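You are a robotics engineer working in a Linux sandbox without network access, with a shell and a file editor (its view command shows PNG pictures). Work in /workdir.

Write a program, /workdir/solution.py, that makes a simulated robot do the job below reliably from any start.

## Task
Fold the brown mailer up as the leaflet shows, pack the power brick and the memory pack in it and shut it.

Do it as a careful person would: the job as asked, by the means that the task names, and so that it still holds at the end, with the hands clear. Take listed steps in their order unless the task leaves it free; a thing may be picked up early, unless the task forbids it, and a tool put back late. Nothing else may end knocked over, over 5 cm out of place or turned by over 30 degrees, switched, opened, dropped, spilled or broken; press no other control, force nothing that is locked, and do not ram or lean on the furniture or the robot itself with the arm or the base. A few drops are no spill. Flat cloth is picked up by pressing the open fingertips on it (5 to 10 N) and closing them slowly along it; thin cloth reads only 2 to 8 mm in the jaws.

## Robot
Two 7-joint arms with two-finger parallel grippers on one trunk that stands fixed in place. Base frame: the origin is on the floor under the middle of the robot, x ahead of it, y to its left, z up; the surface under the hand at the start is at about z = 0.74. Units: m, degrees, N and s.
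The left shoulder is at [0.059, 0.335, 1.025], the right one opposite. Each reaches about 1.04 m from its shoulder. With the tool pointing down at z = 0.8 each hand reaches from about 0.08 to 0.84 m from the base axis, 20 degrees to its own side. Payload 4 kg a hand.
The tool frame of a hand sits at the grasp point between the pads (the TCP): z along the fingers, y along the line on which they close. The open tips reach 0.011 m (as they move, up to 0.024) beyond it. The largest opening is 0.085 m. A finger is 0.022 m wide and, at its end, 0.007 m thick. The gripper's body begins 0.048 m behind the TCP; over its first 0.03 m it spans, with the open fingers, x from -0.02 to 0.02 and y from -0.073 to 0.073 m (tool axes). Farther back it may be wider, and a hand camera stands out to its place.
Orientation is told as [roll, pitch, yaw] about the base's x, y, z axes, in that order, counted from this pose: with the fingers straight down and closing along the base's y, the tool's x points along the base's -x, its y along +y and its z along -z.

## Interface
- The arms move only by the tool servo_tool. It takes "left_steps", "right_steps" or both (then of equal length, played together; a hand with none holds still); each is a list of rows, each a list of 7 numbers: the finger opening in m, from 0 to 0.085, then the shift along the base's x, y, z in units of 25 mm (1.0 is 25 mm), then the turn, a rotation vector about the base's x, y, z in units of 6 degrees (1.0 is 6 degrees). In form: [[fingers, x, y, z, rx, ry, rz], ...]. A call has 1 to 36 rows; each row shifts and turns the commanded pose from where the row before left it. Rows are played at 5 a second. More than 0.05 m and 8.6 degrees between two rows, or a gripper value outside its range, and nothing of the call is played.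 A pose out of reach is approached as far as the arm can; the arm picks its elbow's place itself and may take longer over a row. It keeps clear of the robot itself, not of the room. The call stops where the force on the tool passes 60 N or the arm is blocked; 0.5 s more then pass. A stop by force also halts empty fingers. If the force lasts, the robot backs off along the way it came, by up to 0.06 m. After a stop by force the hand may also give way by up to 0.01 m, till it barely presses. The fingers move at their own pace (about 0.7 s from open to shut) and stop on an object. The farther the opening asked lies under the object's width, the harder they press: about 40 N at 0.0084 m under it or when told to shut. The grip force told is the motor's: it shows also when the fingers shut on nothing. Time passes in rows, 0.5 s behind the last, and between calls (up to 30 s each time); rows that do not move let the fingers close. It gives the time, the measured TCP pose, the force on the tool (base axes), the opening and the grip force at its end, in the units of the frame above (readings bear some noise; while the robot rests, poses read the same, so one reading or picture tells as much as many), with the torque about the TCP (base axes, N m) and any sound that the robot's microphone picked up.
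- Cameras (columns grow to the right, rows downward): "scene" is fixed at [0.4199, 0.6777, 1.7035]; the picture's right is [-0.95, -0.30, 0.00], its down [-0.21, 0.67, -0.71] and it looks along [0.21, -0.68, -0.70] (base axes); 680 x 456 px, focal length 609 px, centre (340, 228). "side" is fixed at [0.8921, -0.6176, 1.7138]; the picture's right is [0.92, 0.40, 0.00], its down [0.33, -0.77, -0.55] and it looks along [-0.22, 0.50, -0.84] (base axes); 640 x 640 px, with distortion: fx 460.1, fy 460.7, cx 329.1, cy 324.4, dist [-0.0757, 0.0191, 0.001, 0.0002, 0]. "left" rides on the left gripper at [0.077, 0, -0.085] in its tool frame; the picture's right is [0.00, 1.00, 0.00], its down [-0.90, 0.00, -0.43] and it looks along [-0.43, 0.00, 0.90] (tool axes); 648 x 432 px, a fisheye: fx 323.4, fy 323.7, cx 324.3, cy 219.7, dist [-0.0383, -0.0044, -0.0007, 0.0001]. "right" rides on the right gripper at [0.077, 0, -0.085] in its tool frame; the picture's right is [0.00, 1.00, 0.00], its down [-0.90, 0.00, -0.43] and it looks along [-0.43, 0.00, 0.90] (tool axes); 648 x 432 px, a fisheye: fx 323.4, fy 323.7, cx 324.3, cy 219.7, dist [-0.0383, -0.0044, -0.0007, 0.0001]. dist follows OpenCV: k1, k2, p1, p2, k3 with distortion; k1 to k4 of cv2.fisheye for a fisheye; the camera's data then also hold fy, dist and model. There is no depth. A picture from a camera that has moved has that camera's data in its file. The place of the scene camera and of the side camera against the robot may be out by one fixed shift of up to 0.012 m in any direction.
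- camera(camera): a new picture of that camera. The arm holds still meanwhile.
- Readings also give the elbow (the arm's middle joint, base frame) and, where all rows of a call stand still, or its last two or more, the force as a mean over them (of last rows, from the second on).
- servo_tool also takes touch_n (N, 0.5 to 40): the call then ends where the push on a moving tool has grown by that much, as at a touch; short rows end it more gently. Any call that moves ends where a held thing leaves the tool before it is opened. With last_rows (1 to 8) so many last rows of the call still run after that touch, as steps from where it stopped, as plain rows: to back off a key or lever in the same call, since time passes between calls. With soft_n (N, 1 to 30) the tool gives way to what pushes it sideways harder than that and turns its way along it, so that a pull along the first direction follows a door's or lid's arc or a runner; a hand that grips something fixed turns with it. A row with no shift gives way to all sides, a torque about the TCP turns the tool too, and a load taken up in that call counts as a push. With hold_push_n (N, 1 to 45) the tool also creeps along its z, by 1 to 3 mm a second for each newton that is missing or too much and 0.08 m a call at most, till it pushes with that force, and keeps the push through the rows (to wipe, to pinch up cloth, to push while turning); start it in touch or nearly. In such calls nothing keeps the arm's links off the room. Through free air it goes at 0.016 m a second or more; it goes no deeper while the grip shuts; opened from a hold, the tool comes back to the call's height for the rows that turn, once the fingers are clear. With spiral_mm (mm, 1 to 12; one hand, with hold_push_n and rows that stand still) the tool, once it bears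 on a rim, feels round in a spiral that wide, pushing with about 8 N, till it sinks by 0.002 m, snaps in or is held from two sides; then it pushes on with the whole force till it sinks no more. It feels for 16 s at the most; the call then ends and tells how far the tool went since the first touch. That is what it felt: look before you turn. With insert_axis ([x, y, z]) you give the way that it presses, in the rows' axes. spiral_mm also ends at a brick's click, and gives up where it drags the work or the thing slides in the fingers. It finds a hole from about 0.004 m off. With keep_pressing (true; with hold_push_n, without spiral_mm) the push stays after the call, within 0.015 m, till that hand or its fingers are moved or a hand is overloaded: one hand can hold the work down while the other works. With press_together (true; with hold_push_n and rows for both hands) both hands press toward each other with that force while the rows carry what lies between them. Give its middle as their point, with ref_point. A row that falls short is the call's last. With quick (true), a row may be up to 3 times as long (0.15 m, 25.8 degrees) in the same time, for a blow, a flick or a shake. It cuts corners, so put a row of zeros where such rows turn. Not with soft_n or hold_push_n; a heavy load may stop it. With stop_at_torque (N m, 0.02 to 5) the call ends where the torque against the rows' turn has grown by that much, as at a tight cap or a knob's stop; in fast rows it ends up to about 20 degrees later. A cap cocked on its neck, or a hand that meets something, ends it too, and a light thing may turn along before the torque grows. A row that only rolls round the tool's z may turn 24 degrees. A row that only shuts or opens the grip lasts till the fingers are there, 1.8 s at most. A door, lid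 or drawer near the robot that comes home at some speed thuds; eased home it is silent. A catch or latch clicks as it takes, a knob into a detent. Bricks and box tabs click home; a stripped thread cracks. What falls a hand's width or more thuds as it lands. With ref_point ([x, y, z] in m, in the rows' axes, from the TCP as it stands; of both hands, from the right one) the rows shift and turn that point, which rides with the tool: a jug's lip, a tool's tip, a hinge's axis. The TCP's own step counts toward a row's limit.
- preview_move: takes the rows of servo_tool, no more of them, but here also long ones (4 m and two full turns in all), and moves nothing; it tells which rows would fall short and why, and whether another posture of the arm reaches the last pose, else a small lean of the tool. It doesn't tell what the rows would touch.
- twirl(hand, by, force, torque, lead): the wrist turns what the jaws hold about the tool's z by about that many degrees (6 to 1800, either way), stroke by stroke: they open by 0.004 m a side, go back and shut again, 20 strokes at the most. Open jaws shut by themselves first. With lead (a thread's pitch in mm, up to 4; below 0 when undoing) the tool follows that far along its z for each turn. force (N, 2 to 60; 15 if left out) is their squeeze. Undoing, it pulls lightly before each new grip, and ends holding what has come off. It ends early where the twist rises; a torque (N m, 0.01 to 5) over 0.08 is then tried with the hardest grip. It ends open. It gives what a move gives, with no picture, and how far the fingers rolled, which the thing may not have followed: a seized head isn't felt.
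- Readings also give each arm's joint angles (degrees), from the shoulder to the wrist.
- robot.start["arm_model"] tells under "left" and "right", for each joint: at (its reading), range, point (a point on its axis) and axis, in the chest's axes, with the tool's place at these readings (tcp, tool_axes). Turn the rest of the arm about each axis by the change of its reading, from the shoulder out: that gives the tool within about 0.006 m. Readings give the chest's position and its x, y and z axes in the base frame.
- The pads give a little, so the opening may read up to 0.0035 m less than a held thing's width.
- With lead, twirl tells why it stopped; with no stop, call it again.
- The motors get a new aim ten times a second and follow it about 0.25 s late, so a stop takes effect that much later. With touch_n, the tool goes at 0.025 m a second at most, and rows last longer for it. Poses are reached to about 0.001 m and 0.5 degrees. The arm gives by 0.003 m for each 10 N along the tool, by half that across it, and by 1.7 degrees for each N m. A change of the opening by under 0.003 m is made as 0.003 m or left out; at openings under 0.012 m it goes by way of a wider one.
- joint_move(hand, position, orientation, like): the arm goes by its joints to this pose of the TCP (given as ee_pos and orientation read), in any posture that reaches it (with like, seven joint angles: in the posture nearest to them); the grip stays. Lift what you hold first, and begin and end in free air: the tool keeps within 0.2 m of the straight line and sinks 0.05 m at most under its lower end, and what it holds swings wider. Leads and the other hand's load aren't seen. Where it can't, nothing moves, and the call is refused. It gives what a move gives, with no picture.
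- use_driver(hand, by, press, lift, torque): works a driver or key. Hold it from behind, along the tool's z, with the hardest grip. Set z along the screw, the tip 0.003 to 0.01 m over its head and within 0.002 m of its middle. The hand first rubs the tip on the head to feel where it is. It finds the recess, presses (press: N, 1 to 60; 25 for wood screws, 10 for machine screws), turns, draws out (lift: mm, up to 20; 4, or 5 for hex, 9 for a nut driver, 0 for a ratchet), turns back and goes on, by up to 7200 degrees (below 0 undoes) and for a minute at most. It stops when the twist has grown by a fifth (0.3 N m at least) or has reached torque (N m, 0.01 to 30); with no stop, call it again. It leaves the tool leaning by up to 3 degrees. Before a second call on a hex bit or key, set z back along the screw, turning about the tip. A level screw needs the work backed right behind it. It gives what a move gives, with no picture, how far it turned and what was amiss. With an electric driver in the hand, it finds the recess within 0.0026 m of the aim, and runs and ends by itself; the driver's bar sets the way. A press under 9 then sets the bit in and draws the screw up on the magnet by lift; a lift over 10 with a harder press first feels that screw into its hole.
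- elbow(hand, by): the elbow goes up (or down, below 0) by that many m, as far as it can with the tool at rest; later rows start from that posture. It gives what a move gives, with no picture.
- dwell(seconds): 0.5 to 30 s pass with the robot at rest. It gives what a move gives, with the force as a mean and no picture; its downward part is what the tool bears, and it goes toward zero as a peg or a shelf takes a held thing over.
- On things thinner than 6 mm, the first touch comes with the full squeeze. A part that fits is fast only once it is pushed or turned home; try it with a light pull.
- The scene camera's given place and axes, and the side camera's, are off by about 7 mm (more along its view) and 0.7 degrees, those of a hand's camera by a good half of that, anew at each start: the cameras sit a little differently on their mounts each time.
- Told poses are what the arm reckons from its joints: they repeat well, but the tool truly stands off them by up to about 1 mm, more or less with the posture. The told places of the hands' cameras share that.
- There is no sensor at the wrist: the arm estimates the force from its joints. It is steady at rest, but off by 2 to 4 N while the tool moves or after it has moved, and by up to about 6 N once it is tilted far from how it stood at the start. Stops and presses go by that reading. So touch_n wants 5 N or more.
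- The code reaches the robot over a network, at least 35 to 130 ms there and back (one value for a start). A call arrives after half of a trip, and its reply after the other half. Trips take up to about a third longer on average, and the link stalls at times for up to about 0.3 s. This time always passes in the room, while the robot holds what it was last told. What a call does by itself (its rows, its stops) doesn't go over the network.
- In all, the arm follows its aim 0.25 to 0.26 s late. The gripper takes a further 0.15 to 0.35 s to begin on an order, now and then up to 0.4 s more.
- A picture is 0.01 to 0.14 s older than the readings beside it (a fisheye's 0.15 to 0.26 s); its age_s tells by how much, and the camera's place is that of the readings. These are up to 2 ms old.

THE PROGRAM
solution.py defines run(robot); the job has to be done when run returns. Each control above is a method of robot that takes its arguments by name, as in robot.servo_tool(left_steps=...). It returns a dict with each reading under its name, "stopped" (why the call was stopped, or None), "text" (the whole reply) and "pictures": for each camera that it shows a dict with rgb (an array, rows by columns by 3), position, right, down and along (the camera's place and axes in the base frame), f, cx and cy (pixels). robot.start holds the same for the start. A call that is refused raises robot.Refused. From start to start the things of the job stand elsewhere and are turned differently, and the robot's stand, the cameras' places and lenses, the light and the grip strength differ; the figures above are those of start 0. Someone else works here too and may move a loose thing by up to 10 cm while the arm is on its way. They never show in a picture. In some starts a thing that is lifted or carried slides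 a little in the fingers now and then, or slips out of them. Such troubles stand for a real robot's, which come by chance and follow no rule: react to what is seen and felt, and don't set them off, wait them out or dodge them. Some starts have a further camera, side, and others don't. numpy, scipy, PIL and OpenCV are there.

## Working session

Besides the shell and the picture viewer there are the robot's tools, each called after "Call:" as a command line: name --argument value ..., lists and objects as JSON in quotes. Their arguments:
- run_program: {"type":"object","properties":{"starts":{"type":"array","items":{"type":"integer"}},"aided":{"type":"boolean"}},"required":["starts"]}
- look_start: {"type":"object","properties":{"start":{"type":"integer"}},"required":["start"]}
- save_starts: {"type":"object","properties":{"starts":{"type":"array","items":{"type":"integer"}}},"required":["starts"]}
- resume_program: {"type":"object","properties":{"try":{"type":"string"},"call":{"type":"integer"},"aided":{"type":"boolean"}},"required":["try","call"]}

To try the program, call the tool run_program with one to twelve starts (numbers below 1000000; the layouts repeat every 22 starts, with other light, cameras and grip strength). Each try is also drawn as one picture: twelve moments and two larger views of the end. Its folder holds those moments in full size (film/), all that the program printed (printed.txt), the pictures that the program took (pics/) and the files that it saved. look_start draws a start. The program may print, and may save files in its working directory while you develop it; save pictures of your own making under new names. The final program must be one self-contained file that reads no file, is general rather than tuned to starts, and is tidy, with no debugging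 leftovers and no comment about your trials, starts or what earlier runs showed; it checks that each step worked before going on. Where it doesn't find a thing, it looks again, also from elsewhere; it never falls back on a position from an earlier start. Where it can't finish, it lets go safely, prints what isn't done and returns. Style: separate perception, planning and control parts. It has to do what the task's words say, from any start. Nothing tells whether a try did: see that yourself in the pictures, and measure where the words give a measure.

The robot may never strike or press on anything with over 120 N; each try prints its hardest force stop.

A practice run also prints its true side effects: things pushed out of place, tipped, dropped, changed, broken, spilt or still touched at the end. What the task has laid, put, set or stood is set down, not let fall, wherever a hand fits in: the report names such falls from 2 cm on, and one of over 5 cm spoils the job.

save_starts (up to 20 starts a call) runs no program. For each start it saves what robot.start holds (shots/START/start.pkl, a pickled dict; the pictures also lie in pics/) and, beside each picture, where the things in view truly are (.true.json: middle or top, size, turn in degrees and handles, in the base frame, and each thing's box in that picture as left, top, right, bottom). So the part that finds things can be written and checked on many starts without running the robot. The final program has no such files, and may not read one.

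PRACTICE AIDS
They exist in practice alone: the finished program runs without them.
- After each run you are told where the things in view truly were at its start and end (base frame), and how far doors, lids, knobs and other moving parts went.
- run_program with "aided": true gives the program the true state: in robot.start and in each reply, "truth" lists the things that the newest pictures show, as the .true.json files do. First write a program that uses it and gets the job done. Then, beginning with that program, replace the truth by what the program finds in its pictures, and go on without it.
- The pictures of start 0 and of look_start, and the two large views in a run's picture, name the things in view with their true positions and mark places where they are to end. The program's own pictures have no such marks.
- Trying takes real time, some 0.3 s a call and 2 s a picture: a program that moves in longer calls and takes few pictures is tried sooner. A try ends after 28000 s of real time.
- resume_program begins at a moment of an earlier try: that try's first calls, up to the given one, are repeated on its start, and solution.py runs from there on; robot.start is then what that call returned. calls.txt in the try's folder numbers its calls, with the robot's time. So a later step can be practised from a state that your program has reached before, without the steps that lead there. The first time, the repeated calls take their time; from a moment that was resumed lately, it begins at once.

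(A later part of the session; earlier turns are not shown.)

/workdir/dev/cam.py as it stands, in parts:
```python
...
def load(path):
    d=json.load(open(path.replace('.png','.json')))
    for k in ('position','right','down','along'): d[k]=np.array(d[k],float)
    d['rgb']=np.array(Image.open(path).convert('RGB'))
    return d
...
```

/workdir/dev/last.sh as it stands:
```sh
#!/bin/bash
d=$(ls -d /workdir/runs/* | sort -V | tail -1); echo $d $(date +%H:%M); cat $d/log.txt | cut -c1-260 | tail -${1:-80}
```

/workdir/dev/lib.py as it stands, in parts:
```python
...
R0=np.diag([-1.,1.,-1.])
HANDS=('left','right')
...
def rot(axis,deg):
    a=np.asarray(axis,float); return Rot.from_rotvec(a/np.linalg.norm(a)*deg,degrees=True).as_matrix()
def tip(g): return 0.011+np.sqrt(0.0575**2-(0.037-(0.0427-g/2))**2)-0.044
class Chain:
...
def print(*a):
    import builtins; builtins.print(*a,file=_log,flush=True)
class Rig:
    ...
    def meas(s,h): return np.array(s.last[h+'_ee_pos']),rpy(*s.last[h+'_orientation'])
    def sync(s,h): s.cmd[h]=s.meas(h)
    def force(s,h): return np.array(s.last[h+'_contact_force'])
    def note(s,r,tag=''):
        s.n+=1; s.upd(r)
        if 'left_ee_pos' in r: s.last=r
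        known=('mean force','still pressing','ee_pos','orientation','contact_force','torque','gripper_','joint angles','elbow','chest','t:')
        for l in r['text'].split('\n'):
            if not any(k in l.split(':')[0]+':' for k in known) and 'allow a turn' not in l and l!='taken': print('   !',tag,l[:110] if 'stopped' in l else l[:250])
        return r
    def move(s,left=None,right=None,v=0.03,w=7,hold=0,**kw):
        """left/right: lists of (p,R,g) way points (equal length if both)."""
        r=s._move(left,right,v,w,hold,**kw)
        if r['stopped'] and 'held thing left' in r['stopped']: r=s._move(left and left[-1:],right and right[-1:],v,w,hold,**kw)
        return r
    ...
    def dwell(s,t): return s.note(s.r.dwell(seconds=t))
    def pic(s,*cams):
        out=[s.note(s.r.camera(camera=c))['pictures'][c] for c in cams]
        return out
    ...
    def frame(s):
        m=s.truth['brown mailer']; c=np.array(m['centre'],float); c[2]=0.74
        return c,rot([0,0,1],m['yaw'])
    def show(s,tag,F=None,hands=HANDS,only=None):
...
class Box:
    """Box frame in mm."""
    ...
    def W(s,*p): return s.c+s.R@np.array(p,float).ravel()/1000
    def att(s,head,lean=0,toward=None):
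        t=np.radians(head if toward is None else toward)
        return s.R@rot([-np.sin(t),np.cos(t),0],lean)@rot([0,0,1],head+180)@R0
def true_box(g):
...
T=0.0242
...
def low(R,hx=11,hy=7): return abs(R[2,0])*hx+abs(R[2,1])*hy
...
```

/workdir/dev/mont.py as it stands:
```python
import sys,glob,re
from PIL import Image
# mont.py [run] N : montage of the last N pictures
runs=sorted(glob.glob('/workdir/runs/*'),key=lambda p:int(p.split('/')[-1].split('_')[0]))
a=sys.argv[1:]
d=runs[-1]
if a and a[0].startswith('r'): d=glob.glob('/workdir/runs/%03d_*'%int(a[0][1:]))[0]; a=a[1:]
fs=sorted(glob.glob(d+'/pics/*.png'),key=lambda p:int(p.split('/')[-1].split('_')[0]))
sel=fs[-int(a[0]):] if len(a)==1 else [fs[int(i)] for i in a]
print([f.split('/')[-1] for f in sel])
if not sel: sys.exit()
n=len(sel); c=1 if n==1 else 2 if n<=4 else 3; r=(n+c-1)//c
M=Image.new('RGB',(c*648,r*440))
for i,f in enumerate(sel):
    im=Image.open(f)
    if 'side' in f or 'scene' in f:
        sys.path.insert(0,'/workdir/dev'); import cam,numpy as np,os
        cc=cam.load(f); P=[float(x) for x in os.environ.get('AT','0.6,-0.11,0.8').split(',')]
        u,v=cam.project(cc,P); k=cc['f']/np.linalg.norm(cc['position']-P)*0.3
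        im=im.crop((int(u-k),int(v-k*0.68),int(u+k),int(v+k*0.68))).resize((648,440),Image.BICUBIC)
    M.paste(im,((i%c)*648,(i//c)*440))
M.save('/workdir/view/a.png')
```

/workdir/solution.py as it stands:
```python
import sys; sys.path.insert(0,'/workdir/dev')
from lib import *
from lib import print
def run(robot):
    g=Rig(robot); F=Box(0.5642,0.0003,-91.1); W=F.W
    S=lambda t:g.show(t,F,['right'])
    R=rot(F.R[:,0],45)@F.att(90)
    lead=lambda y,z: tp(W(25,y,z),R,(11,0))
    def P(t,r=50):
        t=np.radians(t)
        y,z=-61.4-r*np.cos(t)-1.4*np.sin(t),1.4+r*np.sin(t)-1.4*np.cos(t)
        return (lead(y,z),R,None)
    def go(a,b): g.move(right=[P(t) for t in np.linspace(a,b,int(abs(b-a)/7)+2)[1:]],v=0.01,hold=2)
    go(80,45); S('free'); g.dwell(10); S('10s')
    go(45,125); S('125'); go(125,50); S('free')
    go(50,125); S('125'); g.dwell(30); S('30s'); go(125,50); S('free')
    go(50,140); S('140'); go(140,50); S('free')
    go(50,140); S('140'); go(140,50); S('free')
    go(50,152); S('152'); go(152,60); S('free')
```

```bash
cd /workdir; python3 - <<'EOF'
s=open('solution.py').read()
i=s.index("    go(80,45)")
s=s[:i]+'''    go(80,139); S('139'); g.dwell(15); S('15s'); go(139,55); S('free')
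    for k in range(3):
        go(55,139); S('139'); go(139,55); S('free')
    go(55,139)
    for k in range(4): go(139,120); go(120,139)
    S('139'); go(139,55); S('free')
    go(55,130); S('130'); g.dwell(5); go(130,55); S('free')
'''
open('solution.py','w').write(s)
EOF
```

```text
(no output)
```

Call:
resume_program --try "017_start0" --call 33 --aided true

```text
start 0: the program ran to its end; ended at 154 s after 22 calls; force stops 0; side effects: mailer is still touched; picture: runs/019_start0/film.png
truly, at the start (base frame, m): brown mailer middle [0.594, -0.115, 0.741], turned -87.0 degrees; power brick middle [0.768, 0.203, 0.752], turned 158.0 degrees; brown mailer inside top [0.598, -0.114, 0.743], turned -87.0 degrees; memory pack middle [0.815, -0.488, 0.749], turned 138.0 degrees; brown mailer right inner wall middle [0.604, -0.326, 0.741], turned to 0.0 degrees (shut 90.0, open 0.0); brown mailer right wall top middle [0.602, -0.289, 0.741], turned to 0.0 degrees (shut 90.0, open 0.0); brown mailer right front ear middle [0.506, -0.246, 0.741], turned to -0.0 degrees (shut 90.0, open 0.0); brown mailer right outer wall middle [0.6, -0.252, 0.741], turned to 0.0 degrees (shut 90.0, open 0.0); brown mailer right back ear middle [0.694, -0.238, 0.741], turned to 0.0 degrees (shut 90.0, open 0.0); brown mailer front wall middle [0.499, -0.119, 0.741], turned to 0.0 degrees (shut 90.0, open 0.0); brown mailer right lid wing middle [0.789, -0.223, 0.741], turned to 0.0 degrees (shut 90.0, open 0.0)
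truly, at the end (base frame, m): brown mailer middle [0.565, 0.0, 0.741], turned -91.0 degrees; power brick middle [0.768, 0.203, 0.752], turned 158.0 degrees; brown mailer inside top [0.569, 0.0, 0.743], turned -91.0 degrees; memory pack middle [0.815, -0.488, 0.749], turned 138.0 degrees; brown mailer front wall middle [0.498, 0.001, 0.775], turned to 80.5 degrees (shut 90.0, open 0.0); brown mailer back wall middle [0.661, -0.002, 0.741], turned to 0.0 degrees (shut 90.0, open 0.0); brown mailer right front ear middle [0.495, -0.126, 0.774], turned to -1.3 degrees (shut 90.0, open 0.0); brown mailer left outer wall middle [0.568, 0.137, 0.742], turned to 0.0 degrees (shut 90.0, open 0.0); brown mailer left back ear middle [0.662, 0.126, 0.742], turned to 0.1 degrees (shut 90.0, open 0.0); brown mailer left front ear middle [0.5, 0.129, 0.774], turned to -1.3 degrees (shut 90.0, open 0.0); brown mailer left wall top middle [0.569, 0.175, 0.742], turned to -0.0 degrees (shut 90.0, open 0.0); brown mailer right outer wall middle [0.562, -0.138, 0.741], turned to 0.0 degrees (shut 90.0, open 0.0); brown mailer right back ear middle [0.657, -0.129, 0.742], turned to 0.0 degrees (shut 90.0, open 0.0); brown mailer lid middle [0.754, -0.004, 0.742], turned to -0.0 degrees (shut 90.0, open 0.0); brown mailer left lid wing middle [0.757, 0.113, 0.742], turned to 0.0 degrees (shut 90.0, open 0.0); brown mailer left inner wall middle [0.569, 0.212, 0.742], turned to -0.0 degrees (shut 90.0, open 0.0)
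truly, parts that move: brown mailer right inner wall turns from 90 (shut) to 0 (open) degrees: 0 at the start, 0 to 0 on the way, 0 at the end; brown mailer right wall top turns from 90 (shut) to 0 (open) degrees: 0 at the start, 0 to 0.3 on the way, 0.2 at the end; brown mailer right front ear turns from 90 (shut) to 0 (open) degrees: -0 at the start, -2.4 to -0 on the way, -1.3 at the end; brown mailer right outer wall turns from 90 (shut) to 0 (open) degrees: 0 at the start, 0 to 0 on the way, 0 at the end; brown mailer right back ear turns from 90 (shut) to 0 (open) degrees: 0 at the start, 0 to 0 on the way, 0 at the end; brown mailer front wall turns from 90 (shut) to 0 (open) degrees: 0 at the start, 0 to 135.6 on the way, 80.5 at the end; brown mailer right lid wing turns from 90 (shut) to 0 (open) degrees: 0 at the start, 0 to 0 on the way, 0 at the end; brown mailer back wall turns from 90 (shut) to 0 (open) degrees: 0 at the start, 0 to 0 on the way, 0 at the end
```

```bash
cd /workdir; dev/last.sh
```

```text
/workdir/runs/019_start0 00:58
[1] 81s 139: R(25.2,-50.8,46.8) f(0,-6,8) g0 M(0,1,1;-91,0) FW=136 LFE=-2 RFE=-2
[2] 96s 15s: R(25.2,-50.6,46.8) f(-0,-6,8) g0 M(0,1,1;-91,0) FW=136 LFE=-2 RFE=-2
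[3] 100s free: R(25.2,-116.2,50.8) f(-3,2,1) g0 M(0,1,1;-91,0) FW=80
[4] 104s 139: R(24.8,-51.3,46.4) f(-1,-4,7) g0 M(0,1,1;-91,0) FW=135 LFE=-2 RFE=-2
[5] 107s free: R(25.1,-116.9,51.4) f(-1,1,1) g0 M(0,1,1;-91,0) FW=80
[6] 111s 139: R(24.8,-51.0,47.0) f(-1,-6,6) g0 M(0,1,1;-91,0) FW=135 LFE=-2 RFE=-2
[7] 114s free: R(25.3,-116.7,50.3) f(-1,1,1) g0 M(0,1,1;-91,0) FW=80
[8] 118s 139: R(25.0,-50.9,46.6) f(0,-5,9) g0 M(0,1,1;-91,0) FW=136 LFE=-2 RFE=-2
[9] 122s free: R(25.4,-116.6,50.8) f(-0,1,2) g0 M(0,1,1;-91,0) FW=80
[18] 138s 139: R(25.0,-51.1,46.4) f(-0,-7,6) g0 M(0,1,1;-91,0) FW=135 LFE=-2 RFE=-2
[19] 142s free: R(25.4,-115.8,50.9) f(-1,0,-0) g0 M(0,1,1;-91,0) FW=80
[20] 145s 130: R(25.0,-55.9,50.4) f(-3,-2,4) g0 M(0,1,1;-91,0) FW=128
[22] 154s free: R(25.4,-116.6,51.1) f(-1,-1,2) g0 M(0,1,1;-91,0) FW=80
```

```bash
cd /workdir; AT=0.5,0,0.88 python3 dev/mont.py r17 2; cat > /tmp/r.py <<'EOF'
from PIL import Image
a=Image.open('/workdir/view/a.png')
b=Image.open('/workdir/shots/0/pics/000_scene.png').crop((400,0,560,130)).resize((648,526),Image.BICUBIC)
c=Image.open('/workdir/shots/0/pics/000_side.png').crop((290,0,420,105)).resize((648,526),Image.BICUBIC)
M=Image.new('RGB',(1296,966)); M.paste(a,(0,0)); M.paste(b,(0,440)); M.paste(c,(648,440)); M.save('/workdir/view/a.png')
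EOF
python3 /tmp/r.py
```

```text
['033_side.png', '040_side.png']
```

View /workdir/view/a.png

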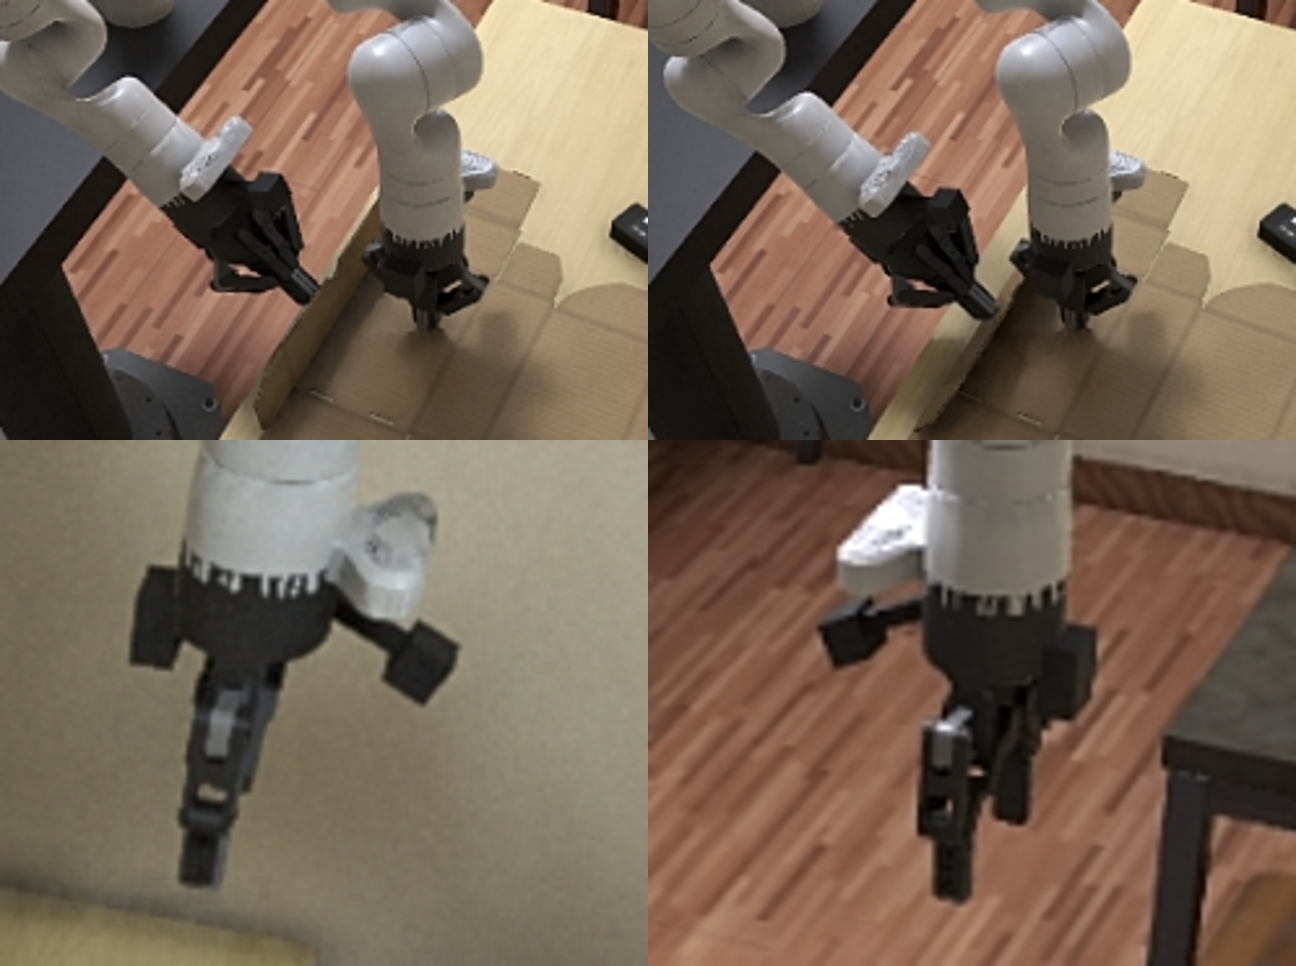

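```bash
cd /workdir; cat > dev/model.py <<'EOF'
"""Mailer model (mm) and hand boxes for offline checks."""
import numpy as np
from lib import rot, tip
H=1.4
def arc(cx,cy,r,a0,a1,n=5): return [(cx+r*np.cos(a),cy+r*np.sin(a)) for a in np.radians(np.linspace(a0,a1,n))]
def mir(P): return P+[(-x,y) for x,y in P[::-1]]
PAN={'base':(None,None,None,mir([(103.3,-61.4),(103.3,61.4)])),
 'front':('base',(0,-61.4),(-1,0),mir([(0,-119.4),(7,-122.3),(10,-129.4),(100,-129.4),(100,-61.4)])),
 'back':('base',(0,61.4),(1,0),mir([(100,61.4),(100,129.5)])),
 'lid':('back',(0,129.5),(1,0),mir([(92.2,129.5),(92.2,249)])),
 'flap':('lid',(0,249),(1,0),mir([(87,249)]+arc(62,285.5,25,0,90)))}
for s,k in ((1,'R'),(-1,'L')):
    f=lambda P,t=1:[(s*x,t*y) for x,y in P]
    ear=[(100,64.5),(154,64.5),(158.2,70),(158.2,112.5),(133.7,126),(100,128.5)]
    PAN['fear'+k]=('front',(s*100,0),(0,-s),f(ear,-1)); PAN['bear'+k]=('back',(s*100,0),(0,-s),f(ear))
    PAN['wing'+k]=('lid',(s*92.2,0),(0,-s),f([(92.2,131.5),(112,138),(122,144.5),(132,154),(141.7,168),(151,182),(151,220),(92.2,241.5)]))
    PAN['outer'+k]=('base',(s*103.3,0),(0,-s),f([(103.3,-63),(171.3,-63),(171.3,63),(103.3,63)]))
    PAN['top'+k]=('outer'+k,(s*171.3,0),(0,-s),f([(171.3,-59.6),(178.3,-59.6),(178.3,59.6),(171.3,59.6)]))
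    PAN['inner'+k]=('top'+k,(s*178.3,0),(0,-s),f([(178.3,-59.6),(245.3,-56.6),(245.3,56.6),(178.3,59.6)]))
def fk(ang):
    out={}
    for n,(par,pt,ax,_) in PAN.items():
        if par is None: out[n]=(np.eye(3),np.array([0,0,H])); continue
        R,t=out[par]; Q=rot([*ax,0],ang.get(n,0)); p=np.array([*pt,0.])
        out[n]=(R@Q,R@(p-Q@p)+t)
    return out
def pt(ang,n,x,y,z=0):
    R,t=fk(ang)[n]; return R@np.array([x,y,z],float)+t
import cv2
def samples(P,d=5):
    P=np.array(P,np.float32); o=[]
    for a,b in zip(P,np.roll(P,-1,0)): o+=list(np.linspace(a,b,int(np.linalg.norm(b-a)/2.5)+2))
    for x in np.arange(P[:,0].min(),P[:,0].max(),d):
        for y in np.arange(P[:,1].min(),P[:,1].max(),d):
            if cv2.pointPolygonTest(P,(float(x),float(y)),False)>0: o.append((x,y))
    return np.c_[np.array(o),np.zeros(len(o))]
SAM={n:samples(v[3]) for n,v in PAN.items()}
def boxes(g):
    t=tip(g/1000)*1000; h=g/2; B={}
    k=63+11*g/85; zk=-64+24*g/85
    for s in (1,-1):
        Y=lambda a,b:(min(s*a,s*b),max(s*a,s*b))
        B[f'pad{s}']=((-11,11),Y(h,h+7),(t-37,t))
        B[f'dist{s}']=((-13.5,13.5),Y(h,h+15),(t-44,t-28))
        B[f'dist2{s}']=((-13.5,13.5),Y(h,h+32),(t-57,t-44))
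        B[f'link{s}']=((-20,20),Y(h*0.5,(h+32+k)/2),(zk,t-50 if t-50>zk else zk+1))
        B[f'knuck{s}']=((-20,20),Y(0,k),(-80,zk+8))
    B['palm']=((-20,20),(-30,30),(-90,-48))
    B['base']=((-37.5,37.5),(-30,30),(-150,-80));B['base2']=((-22,22),(-42,42),(-150,-80))
    B['wrist']=((-45,45),(-25,25),(-300,-130));B['wrist2']=((-25,25),(-45,45),(-300,-130));B['wrist3']=((-36,36),(-36,36),(-300,-130))
    B['cam']=((62,100),(-21,21),(-112,-80)); B['vis']=((40,78),(-46,46),(-175,-145)); B['bbox']=((-57,-37),(-20,20),(-140,-88))
    return {n:np.array(b,float) for n,b in B.items()}
def sdf(b,P):
    q=np.abs(P-b.mean(1))-(b[:,1]-b[:,0])/2
    return np.linalg.norm(np.maximum(q,0),axis=1)+np.minimum(q.max(1),0)
def hpts(p,R,g):
    o=[]
    for b in boxes(g).values():
        G=np.stack(np.meshgrid(*[np.linspace(a,c,max(2,int((c-a)/12)+1)) for a,c in b]),-1).reshape(-1,3); o.append(G)
    return np.vstack(o)@R.T+p
def clear(p,R,g,ang,skip=(),lim=8):
    """p in mm, box frame. list of (dist,part,panel)"""
    K=fk(ang); out=[]; B=boxes(g)
    for n,(Q,t) in K.items():
        P=(SAM[n]@Q.T+t-p)@R
        best={}
        for k,b in B.items():
            kk=k.rstrip('-1') if k[-1]=='1' else k
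            if (kk,n) in skip or (kk,'*') in skip: continue
            best[kk]=min(best.get(kk,1e9),sdf(b,P).min()-H)
        k=min(best,key=best.get)
        if best[k]<lim: out.append((round(best[k]),k,n))
    for k,b in B.items():
        if k.startswith('pad'): continue
        z=(np.stack(np.meshgrid(*b),-1).reshape(-1,3)@R.T+p)[:,2].min()
        if z<lim: out.append((round(z),k,'table'))
    return sorted(out)
def handhand(a,b):
    P=(hpts(*a)-b[0])@b[1]; return round(min(sdf(x,P).min() for x in boxes(b[2]).values()))
EOF
cat > /tmp/t.py <<'EOF'
import sys; sys.path.insert(0,'/workdir/dev')
from model import *; from lib import *; from builtins import print
import pickle
st=pickle.load(open('/workdir/shots/0/start.pkl','rb'))
C={h:Chain(st['arm_model'][h],np.array(st['chest position'])) for h in HANDS}
Q0={h:np.radians(st[h+'_joint angles']) for h in HANDS}
for h in HANDS: print(np.round(np.degrees(C[h].rng)).tolist(), C[h].fk(Q0[h])[0], st[h+'_ee_pos'])
I=Box(0,0,0,0)
def P(x,y,z,R,off=(0,0)): return np.array([x,y,z])-R@np.array([*off,24.2])
print('side holder')
for X,lean in ((-130,55),(-140,50),(-150,45),(-155,40)):
    R=I.att(0,lean,180); p=P(X,-22,3+low(R),R)
    w=[]
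    for th in range(80,137,8):
        for lid in (10,20): w+=clear(p,R,0,{'back':th,'lid':lid,'flap':3,'front':80},skip=[('pad','outerL')],lim=15)
    d={}
    for a,b,c in sorted(w): d.setdefault((b,c),a)
    print(X,lean,d)
EOF
python3 /tmp/t.py
```

```text
[[-175.0, 175.0], [-126.0, 126.0], [-175.0, 175.0], [2.0, 145.0], [-175.0, 175.0], [-117.0, 117.0], [-175.0, 175.0]] [0.45632469 0.58820646 1.02180355] [0.4567, 0.5874, 1.0217]
[[-175.0, 175.0], [-126.0, 126.0], [-175.0, 175.0], [2.0, 145.0], [-175.0, 175.0], [-117.0, 117.0], [-175.0, 175.0]] [ 0.51342422 -0.41356806  1.03067931] [0.5134, -0.4128, 1.0309]
side holder
-130 55 {('link', 'fearL'): 3, ('link', 'bearL'): 9, ('cam', 'wingL'): 11, ('dist', 'outerL'): 14, ('link', 'wingL'): 14}
-140 50 {('link', 'fearL'): 9, ('cam', 'wingL'): 10}
-150 45 {('cam', 'wingL'): 9, ('pad', 'topL'): 9, ('link', 'fearL'): 14, ('pad', 'innerL'): 14}
-155 40 {('cam', 'wingL'): 4, ('pad', 'topL'): 6, ('pad', 'innerL'): 11}
```

View /workdir/view/top_all0.png

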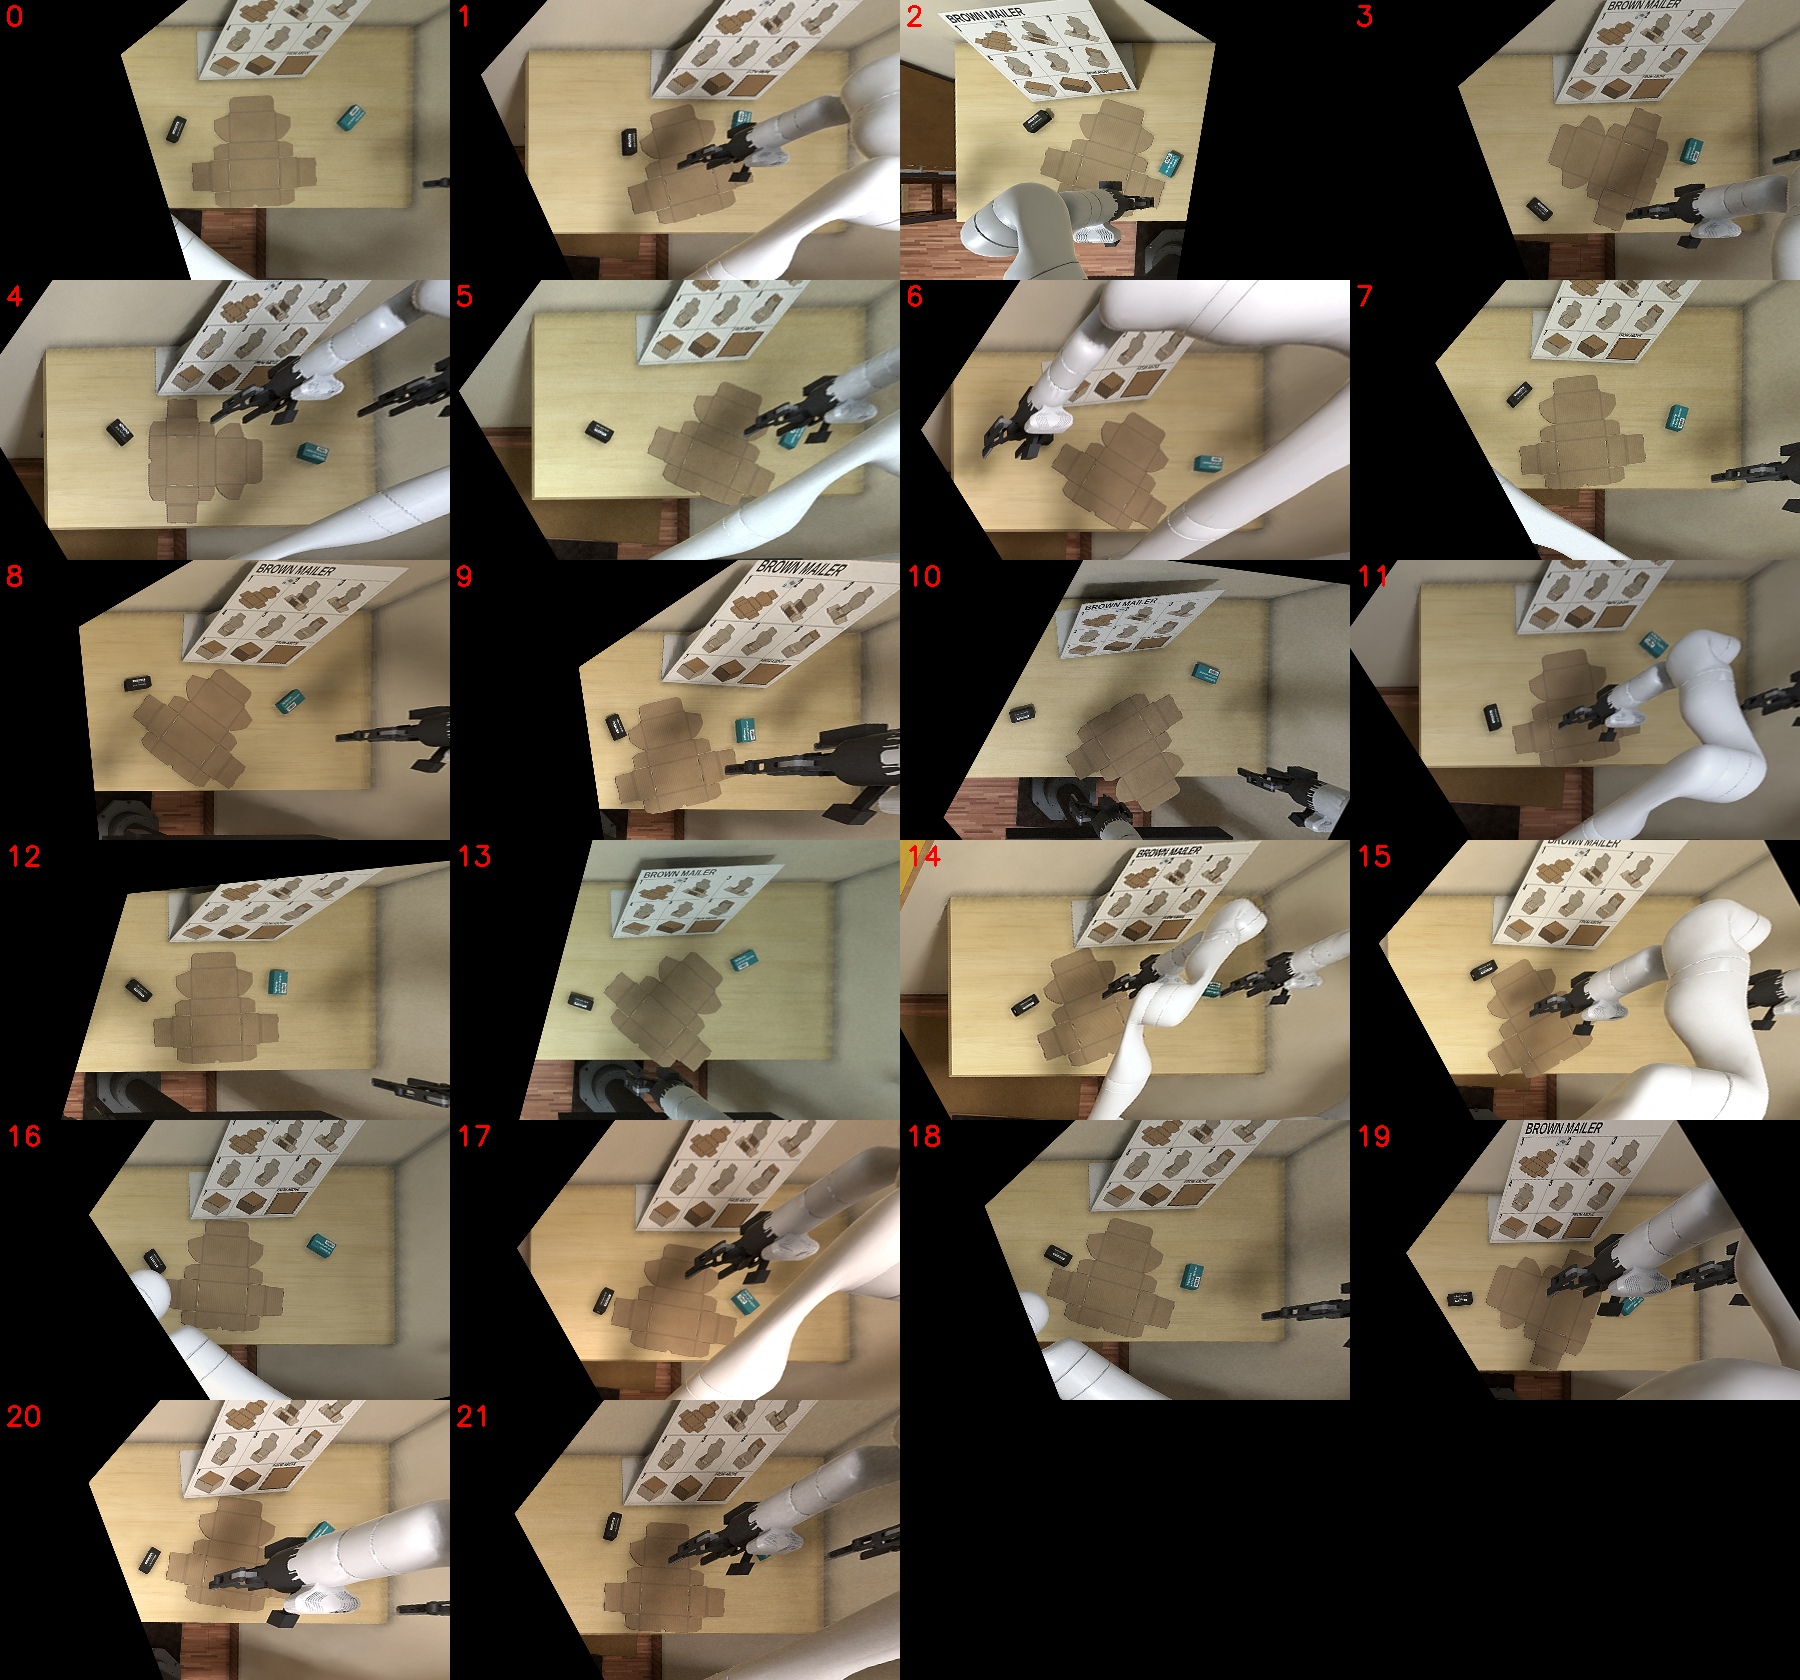

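```bash
cd /workdir; cat dev/summ.py | head -40; python3 - <<'EOF'
import json,glob
for s in range(22):
    th={}
    for f in glob.glob(f'/workdir/shots/{s}/pics/*.true.json'):
        for t in json.load(open(f))['things']: th[t['name']]=t
    o=f'{s:2d}'
    for n in ('brown mailer','power brick','memory pack'):
        t=th.get(n); o+=f" | {t['centre'][0]:.2f} {t['centre'][1]:+.2f} {t['yaw']:+4.0f}" if t else ' | -'
    print(o,[n for n in th if 'mailer' not in n and n not in('power brick','memory pack')])
EOF
```

```text
import json,glob,pickle,numpy as np
for s in range(40):
    th={}
    for f in glob.glob(f'shots/{s}/pics/*.true.json'):
        for t in json.load(open(f))['things']: th[t['name']]=t
    st=pickle.load(open(f'shots/{s}/start.pkl','rb'))
    m=th['brown mailer']
    print(s, m['centre'],m['size'],m['yaw'],'| brick',th['power brick']['centre'],th['power brick']['size'],th['power brick']['yaw'],'| mem',th['memory pack']['centre'],th['memory pack']['size'],th['memory pack']['yaw'], [k for k in th if 'mailer' not in k and k not in('power brick','memory pack')], list(st['pictures']))
 0 | 0.59 -0.12  -87 | 0.77 +0.20 +158 | 0.81 -0.49 +138 []
 1 | 0.55 -0.07  -75 | 0.71 +0.19 -178 | 0.79 -0.26 +170 []
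 2 | 0.59 +0.09 -107 | 0.81 +0.34 +128 | 0.64 -0.19 +153 []
 3 | 0.61 -0.22  -21 | 0.46 +0.14  +47 | 0.68 -0.47  -20 []
 4 | 0.57 +0.20 +179 | 0.68 +0.45  +41 | 0.59 -0.29  +71 []
 5 | 0.54 -0.11 -113 | 0.66 +0.34 -118 | 0.63 -0.41 +152 []
 6 | 0.48 +0.04 -122 | 0.70 +0.31 +180 | 0.57 -0.35  +84 []
 7 | 0.60 -0.02  -84 | 0.83 +0.24 +134 | 0.74 -0.38  -16 []
 8 | 0.56 +0.14 -127 | 0.79 +0.35  +98 | 0.72 -0.26  -50 []
 9 | 0.45 -0.00  -76 | 0.64 +0.25 -157 | 0.63 -0.27   +5 []
10 | 0.57 -0.01 +121 | 0.67 +0.40  -75 | 0.83 -0.33  +69 []
11 | 0.60 +0.02  -81 | 0.64 +0.35 -165 | 0.92 -0.28 -131 []
12 | 0.52 +0.04  -88 | 0.69 +0.35 -131 | 0.71 -0.20   -4 []
13 | 0.57 +0.07 -131 | 0.65 +0.38 -108 | 0.81 -0.28  -63 []
14 | 0.56 +0.09  -69 | 0.63 +0.39  -59 | 0.70 -0.35  +80 []
15 | 0.52 +0.09  -60 | 0.77 +0.35  -64 | 0.74 -0.16 +113 []
16 | 0.60 +0.00  -94 | 0.73 +0.28 -146 | 0.80 -0.39  +58 []
17 | 0.52 +0.00 -100 | 0.59 +0.29  -24 | 0.59 -0.27 -140 []
18 | 0.58 +0.08 -106 | 0.74 +0.29 -119 | 0.66 -0.23  -15 []
19 | 0.56 +0.02  -20 | 0.59 +0.45  -85 | 0.58 -0.24 +134 []
20 | 0.60 -0.01  -99 | 0.65 +0.31 +150 | 0.76 -0.36  -40 []
21 | 0.50 +0.02  -93 | 0.78 +0.24 +166 | 0.71 -0.38  +33 []
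```

```bash
cd /workdir; cat > dev/ops.py <<'EOF'
from lib import *
from lib import print
import model as M
OTHER={'left':'right','right':'left'}
def split(R,h):
    u=-R[:,2]; lean=np.degrees(np.arccos(np.clip(u[2],-1,1))); az=np.arctan2(u[1],u[0])
    v=lean*np.array([-np.sin(az),np.cos(az),0.0]); Y=Rot.from_rotvec(v,degrees=True).as_matrix().T@R
    lo=-200 if h=='right' else -160
    return np.r_[v[:2],(np.degrees(np.arctan2(Y[1,0],Y[0,0]))-lo)%360+lo]
def join(a): return Rot.from_rotvec([a[0],a[1],0],degrees=True).as_matrix()@rot([0,0,1],a[2]+180)@R0
class Rig2(Rig):
    def _move(s,left,right,v,w,hold,**kw):
        paths={h:p for h,p in (('left',left),('right',right)) if p}
        rows={h:[] for h in paths}; cur={h:(*s.cmd[h],s.g[h]) for h in paths}
        for i in range(max(map(len,paths.values()))):
            seg={}
            for h,P in paths.items():
                p,R,g=P[min(i,len(P)-1)]
                seg[h]=(cur[h][0] if p is None else np.array(p,float),cur[h][1] if R is None else R,cur[h][2] if g is None else g)
            A={h:(split(cur[h][1],h),split(seg[h][1],h)) for h in paths}
            n=int(max(max(1,np.ceil(np.linalg.norm(seg[h][0]-cur[h][0])/v-1e-6),np.ceil(np.linalg.norm(A[h][1]-A[h][0])/w-1e-6)) for h in paths))
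            for h in paths:
                d=(seg[h][0]-cur[h][0])/n; Rp=cur[h][1]
                for k in range(1,n+1):
                    Rk=join(A[h][0]+(A[h][1]-A[h][0])*k/n)
                    rows[h].append([float(seg[h][2]),*map(float,d/0.025),*map(float,Rot.from_matrix(Rk@Rp.T).as_rotvec(degrees=True)/6)]); Rp=Rk
                cur[h]=seg[h]
        for h in paths: rows[h]+=[[float(cur[h][2]),0,0,0,0,0,0]]*hold
        N=len(next(iter(rows.values())))
        for a in range(0,N,36):
            r=s.note(s.r.servo_tool(**{h+'_steps':rows[h][a:a+36] for h in rows},**kw))
            short=any('out of reach' in k for k in r)
            if r.get('sound'): print('   sound',r['sound'])
            if short and s.strict: raise RuntimeError('short')
            if r['stopped'] or short: break
        for h in paths:
            s.g[h]=cur[h][2]
            if r['stopped'] or short or 'hold_push_n' in kw or 'soft_n' in kw: s.sync(h)
            else: s.cmd[h]=cur[h][:2]
        return r
    def go(s,h,*pts,v=0.04,w=7.5,**kw): return s.move(**{h:list(pts)},v=v,w=w,**kw)
    def fine(s,h,p,R,g=None):
        for _ in range(2):
            e=s.meas(h)[0]-p; a=np.degrees(np.linalg.norm(Rot.from_matrix(s.meas(h)[1]@R.T).as_rotvec()))
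            if np.linalg.norm(e)<0.0007 and a<0.7: break
            s.sync(h); s.move(**{h:[(p,R,g)]},v=0.02,hold=1)
    def back(s,h,d,g=None):
        p,R=s.cmd[h]; return (p-R[:,2]*d,R,g)
    def up(s,h,d,g=None):
        p,R=s.cmd[h]; return (p+[0,0,d],R,g)
def tipat(F,P,R,off=(0,0),g=0.0): return (F.W(*P)-R@np.array([off[0]/1000,off[1]/1000,tip(g)]),R,g)
def hold(g,h,F,xy,R,fz=25,via=()):
    p=tipat(F,(*xy,3+low(R)),R)[0]
    g.go(h,*via,(p+[0,0,0.012],R,0.0),hold=1); g.sync(h); f0=g.force(h)
    p=p-[0,0,0.008]; g.go(h,(p,R,None),v=0.006,hold=2)
    for i in range(2):
        f=g.force(h)-f0
        p=p+np.r_[f[:2]/2.0,-(fz-f[2])/1.6]/1000; g.go(h,(p,R,None),v=0.005,hold=2)
    print('  hold',h,np.round(F.R.T@(g.force(h)-f0),1),np.round(F.R.T@(g.cmd[h][0]-g.meas(h)[0])*1000,1))
def unhold(g,h,d=0.03):
    p,R=g.meas(h); g.go(h,(p+[0,0,0.003],R,None),(p+[0,0,d],R,None),v=0.01)
def cage(g,F,G):
    def at(F,c,z): return dict(left=[tipat(F,(-169.2-c,-70-c,z),F.att(180))],right=[tipat(F,(169.2+c,70+c,z),F.att(0))])
    g.move(**at(F,8,120),v=0.045);g.move(**at(F,8,6),hold=1); g.sync('left'); g.sync('right')
    g.move(**at(F,8,0.6),v=0.005); g.move(**at(F,0.7,0.6),v=0.005)
    P=[at(Box(*(F.c[:2]+(G.c[:2]-F.c[:2])*t),F.yaw+(G.yaw-F.yaw)*t),0.7,0.6) for t in np.linspace(0,1,5)[1:]]
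    g.move(left=[p['left'][0] for p in P],right=[p['right'][0] for p in P],v=0.012,hold=1)
    g.move(**at(G,6,0.6),v=0.005); g.move(**at(G,6,80))
def front(g,F):
    R=F.att(90,45,270); X=25
    g.move(left=[tipat(F,(-20,25,40),F.att(180))],right=[tipat(F,(X,-140,60),R,(11,0))],v=0.04)
    hold(g,'left',F,(-20,25),F.att(180))
    g.go('right',tipat(F,(X,-138,20),R,(11,0)),tipat(F,(X,-136,-24),R,(11,0)),hold=1); g.sync('right')
    P=lambda t:tipat(F,M.pt({'front':t},'front',X,-111.4,-1.4),R,(11,0))
    g.go('right',*[P(t) for t in np.linspace(-25,139,22)],v=0.01); g.dwell(5); g.show('front',F,['right'])
    g.go('right',*[P(t) for t in np.linspace(139,62,9)[1:]],v=0.012); g.go('right',g.up('right',0.06)); unhold(g,'left',0.12); g.show('front free',F,[])
def wall_pose(F,h,ang,r=42,tilt=0,lift=0,w=0.0):
    Q=F.R@rot([1,0,0],tilt)@F.R.T; c=F.W(0,-61.4,0)
    R=F.att(0 if h=='right' else 180,90-ang,270); p=F.W(*M.pt({'front':ang},'front',0,-61.4-r))
    return (c+Q@(p-c)+[0,0,lift/1000],Q@R,w)
def take(g,h,F,ang):
    g.go(h,wall_pose(F,h,ang,125,w=0.045),hold=1); g.sync(h)
    g.go(h,wall_pose(F,h,ang,w=0.045),v=0.025); g.go(h,wall_pose(F,h,ang),hold=3); g.show('took',F,[h])
def carry(g,h,F,G,ang):
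    n=int(max(abs(G.yaw-F.yaw)/5,np.linalg.norm(G.c-F.c)/0.015))+2
    g.go(h,*[wall_pose(Box(*(F.c[:2]+(G.c[:2]-F.c[:2])*t),F.yaw+(G.yaw-F.yaw)*t),h,ang,lift=1.5) for t in np.linspace(0,1,n)])
def letgo(g,h,F,ang):
    g.go(h,wall_pose(F,h,ang),v=0.01,w=3,hold=1); g.go(h,wall_pose(F,h,ang,w=0.045),hold=3); g.go(h,wall_pose(F,h,ang,125,w=0.045))
def back(g,F,ang):
    X=-60; R=F.att(270,55,90); z0=1.5+22*np.sin(np.radians(55))
    g.move(right=[wall_pose(F,'right',ang,tilt=18,lift=4)],left=[tipat(F,(X,345,60),R,(11,0))],v=0.04,hold=1); g.sync('left'); g.show('tilt',F); g.pic('scene')
    g.go('left',tipat(F,(X,340,z0),R,(11,0)),tipat(F,(X,288,z0),R,(11,0)),v=0.02)
    letgo(g,'right',F,ang); g.show('lowered',F)
    RH=F.att(0,48,180)
    hold(g,'right',F,(-142,-20),RH,via=[tipat(F,(-142,-20,100),RH)]); g.show('held',F)
    def P(th,lid,s):
        n='flap' if s>249 else 'lid' if s>129.5 else 'back'
        return tipat(F,M.pt({'back':th,'lid':lid,'flap':0.15*lid},n,X,s,-1.4),R,(11,0))
    g.go('left',*[P(t,0.65*t,288) for t in np.linspace(5,52,12)],v=0.02,hold=1); g.show('raised',F); g.pic('scene')
    g.go('left',*[P(52+30*t,34-22*t,288-174*t) for t in np.linspace(0,1,13)[1:]],v=0.02,hold=1); g.show('slid',F); g.pic('scene')
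    g.go('left',*[P(t,12,114) for t in np.linspace(82,139,9)[1:]],v=0.01); g.dwell(5); g.show('over',F); g.pic('scene','side')
    g.go('left',*[P(t,12,114) for t in np.linspace(139,62,9)[1:]],v=0.012); g.go('left',tipat(F,(X,170,90),R,(11,0)))
    unhold(g,'right',0.1); g.show('back free',F); g.pic('scene')
EOF
cat > solution.py <<'EOF'
import sys; sys.path.insert(0,'/workdir/dev')
from ops import *
from lib import print
def run(robot):
    g=Rig2(robot); F=true_box(g)
    # brick aside
    b=g.truth['power brick']; c=np.array(b['centre']); I=Box(0,0,0); R=I.att(b['yaw']-180); R2=I.att(0)
    g.go('left',(c+[0,0,0.1],R,0.075),(c+[0,0,0.008],R,0.075)); g.go('left',(None,None,0.0),hold=4)
    d=np.array([0.76,0.47,c[2]])
    g.go('left',g.up('left',0.01),(d+[0,0,0.018],R2,None),(d+[0,0,0.008],R2,None),v=0.02); g.go('left',(None,None,0.075),hold=3); g.go('left',g.up('left',0.12))
    cage(g,F,Box(0.556,0.0,-90)); F=true_box(g); print(F.c,F.yaw)
    front(g,F); F=true_box(g); ang=g.truth['front wall']['now']
    g.go('left',(np.array([0.55,0.35,0.95]),I.att(0),None))
    take(g,'right',F,ang); G=Box(0.645,0.0,0); carry(g,'right',F,G,ang); g.show('carried',G)
    back(g,G,ang)
EOF
```

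```text
(no output)
```

Call:
run_program --starts '[0]' --aided true

```text
start 0: the program ran to its end; ended at 118 s after 50 calls; force stops 0; side effects: none; picture: runs/020_start0/film.png
truly, at the start (base frame, m): brown mailer middle [0.594, -0.115, 0.741], turned -87.0 degrees; power brick middle [0.768, 0.203, 0.752], turned 158.0 degrees; brown mailer inside top [0.598, -0.114, 0.743], turned -87.0 degrees; memory pack middle [0.815, -0.488, 0.749], turned 138.0 degrees; brown mailer right inner wall middle [0.604, -0.326, 0.741], turned to 0.0 degrees (shut 90.0, open 0.0); brown mailer right wall top middle [0.602, -0.289, 0.741], turned to 0.0 degrees (shut 90.0, open 0.0); brown mailer right front ear middle [0.506, -0.246, 0.741], turned to -0.0 degrees (shut 90.0, open 0.0); brown mailer right outer wall middle [0.6, -0.252, 0.741], turned to 0.0 degrees (shut 90.0, open 0.0); brown mailer right back ear middle [0.694, -0.238, 0.741], turned to 0.0 degrees (shut 90.0, open 0.0); brown mailer front wall middle [0.499, -0.119, 0.741], turned to 0.0 degrees (shut 90.0, open 0.0); brown mailer right lid wing middle [0.789, -0.223, 0.741], turned to 0.0 degrees (shut 90.0, open 0.0)
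truly, at the end (base frame, m): brown mailer middle [0.645, -0.001, 0.742], turned 0.0 degrees; power brick middle [0.761, 0.471, 0.752], turned -180.0 degrees; brown mailer inside top [0.645, 0.003, 0.743], turned 0.0 degrees; memory pack middle [0.815, -0.488, 0.749], turned 138.0 degrees; brown mailer left lid wing middle [0.528, 0.19, 0.742], turned to 0.3 degrees (shut 90.0, open 0.0); brown mailer left front ear middle [0.517, -0.069, 0.773], turned to -0.6 degrees (shut 90.0, open 0.0); brown mailer lid middle [0.646, 0.189, 0.742], turned to 0.0 degrees (shut 90.0, open 0.0); brown mailer left wall top middle [0.47, 0.0, 0.742], turned to 0.7 degrees (shut 90.0, open 0.0); brown mailer left outer wall middle [0.508, 0.0, 0.742], turned to -0.0 degrees (shut 90.0, open 0.0); brown mailer left inner wall middle [0.433, 0.0, 0.742], turned to -0.0 degrees (shut 90.0, open 0.0); brown mailer tuck flap middle [0.646, 0.279, 0.742], turned to -0.0 degrees (shut 90.0, open 0.0); brown mailer back wall middle [0.645, 0.095, 0.742], turned to -0.0 degrees (shut 90.0, open 0.0); brown mailer left back ear middle [0.518, 0.094, 0.742], turned to 0.2 degrees (shut 90.0, open 0.0); brown mailer front wall middle [0.645, -0.069, 0.774], turned to 77.5 degrees (shut 90.0, open 0.0); brown mailer right lid wing middle [0.763, 0.189, 0.742], turned to 0.1 degrees (shut 90.0, open 0.0); brown mailer right back ear middle [0.773, 0.093, 0.742], turned to 0.1 degrees (shut 90.0, open 0.0)
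truly, parts that move: brown mailer right inner wall turns from 90 (shut) to 0 (open) degrees: 0 at the start, 0 to 0 on the way, 0 at the end; brown mailer right wall top turns from 90 (shut) to 0 (open) degrees: 0 at the start, 0 to 0.2 on the way, 0.2 at the end; brown mailer right front ear turns from 90 (shut) to 0 (open) degrees: -0 at the start, -0.6 to -0 on the way, -0.6 at the end; brown mailer right outer wall turns from 90 (shut) to 0 (open) degrees: 0 at the start, 0 to 0.1 on the way, 0.1 at the end; brown mailer right back ear turns from 90 (shut) to 0 (open) degrees: 0 at the start, 0 to 0.1 on the way, 0.1 at the end; brown mailer front wall turns from 90 (shut) to 0 (open) degrees: 0 at the start, 0 to 134.5 on the way, 77.5 at the end; brown mailer right lid wing turns from 90 (shut) to 0 (open) degrees: 0 at the start, 0 to 0.1 on the way, 0.1 at the end; brown mailer left lid wing turns from 90 (shut) to 0 (open) degrees: 0 at the start, 0 to 0.3 on the way, 0.3 at the end
```

```bash
cd /workdir; dev/last.sh; AT=0.6,0.1,0.82 python3 dev/mont.py 6
```

```text
/workdir/runs/020_start0 01:08
[ 0.5688 -0.0108  0.74  ] -91.06123060249945
  hold left [-1.1 -1.6 22.8] [ -3.3  -3.2 -15.6]
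[20] 53s front: R(24.7,-50.1,48.6) f(0,-5,5) g0 M(0,0,1;-91,0) FW=134
[23] 60s front free: M(0,0,1;-91,0) FW=78
[27] 70s took: R(-0.4,-70.4,43.2) f(-0,-1,1) g3 M(0,-0,2;-91,0) FW=78
[28] 75s carried: L(-96.3,350.1,208.8) f(0,-1,-0) g0 R(-1.0,-69.9,45.0) f(-1,-1,0) g3 M(0,1,2;0,1) FW=77
[29] 79s tilt: L(-60.7,371.2,63.5) f(0,0,1) g0 R(0.2,-83.3,43.4) f(-1,-1,2) g3 M(1,0,5;0,1) FW=59
[34] 86s lowered: L(-60.6,314.3,25.1) f(0,1,4) g0 R(-0.6,-88.3,125.0) f(-2,2,0) g45 M(0,0,2;0,0) FW=78
  hold right [-0.1  0.3 22.9] [ -4.1  -4.2 -13.3]
[38] 94s held: L(-60.6,314.3,25.1) f(0,0,4) g0 R(-159.6,-19.6,26.2) f(-1,2,25) g0 M(0,0,2;0,0) FW=78
[39] 99s raised: L(-61.1,138.9,218.7) f(1,0,0) g0 R(-159.6,-19.7,26.2) f(-1,2,24) g0 M(0,0,2;0,0) FW=78
[41] 102s slid: L(-60.6,96.1,57.5) f(1,1,1) g0 R(-159.7,-19.7,26.2) f(-1,2,25) g0 M(0,0,2;0,0) FW=78
[44] 110s over: L(-60.7,48.9,42.2) f(-0,-1,1) g0 R(-159.7,-19.7,26.2) f(-1,2,25) g0 M(0,0,2;0,0) FW=78
[49] 118s back free: L(-60.6,195.8,94.9) f(1,-1,1) g0 R(-159.2,-19.3,126.5) f(-1,1,-1) g0 M(0,-1,2;0,0) FW=78
['041_scene.png', '054_scene.png', '056_scene.png', '060_scene.png', '061_side.png', '066_scene.png']
```

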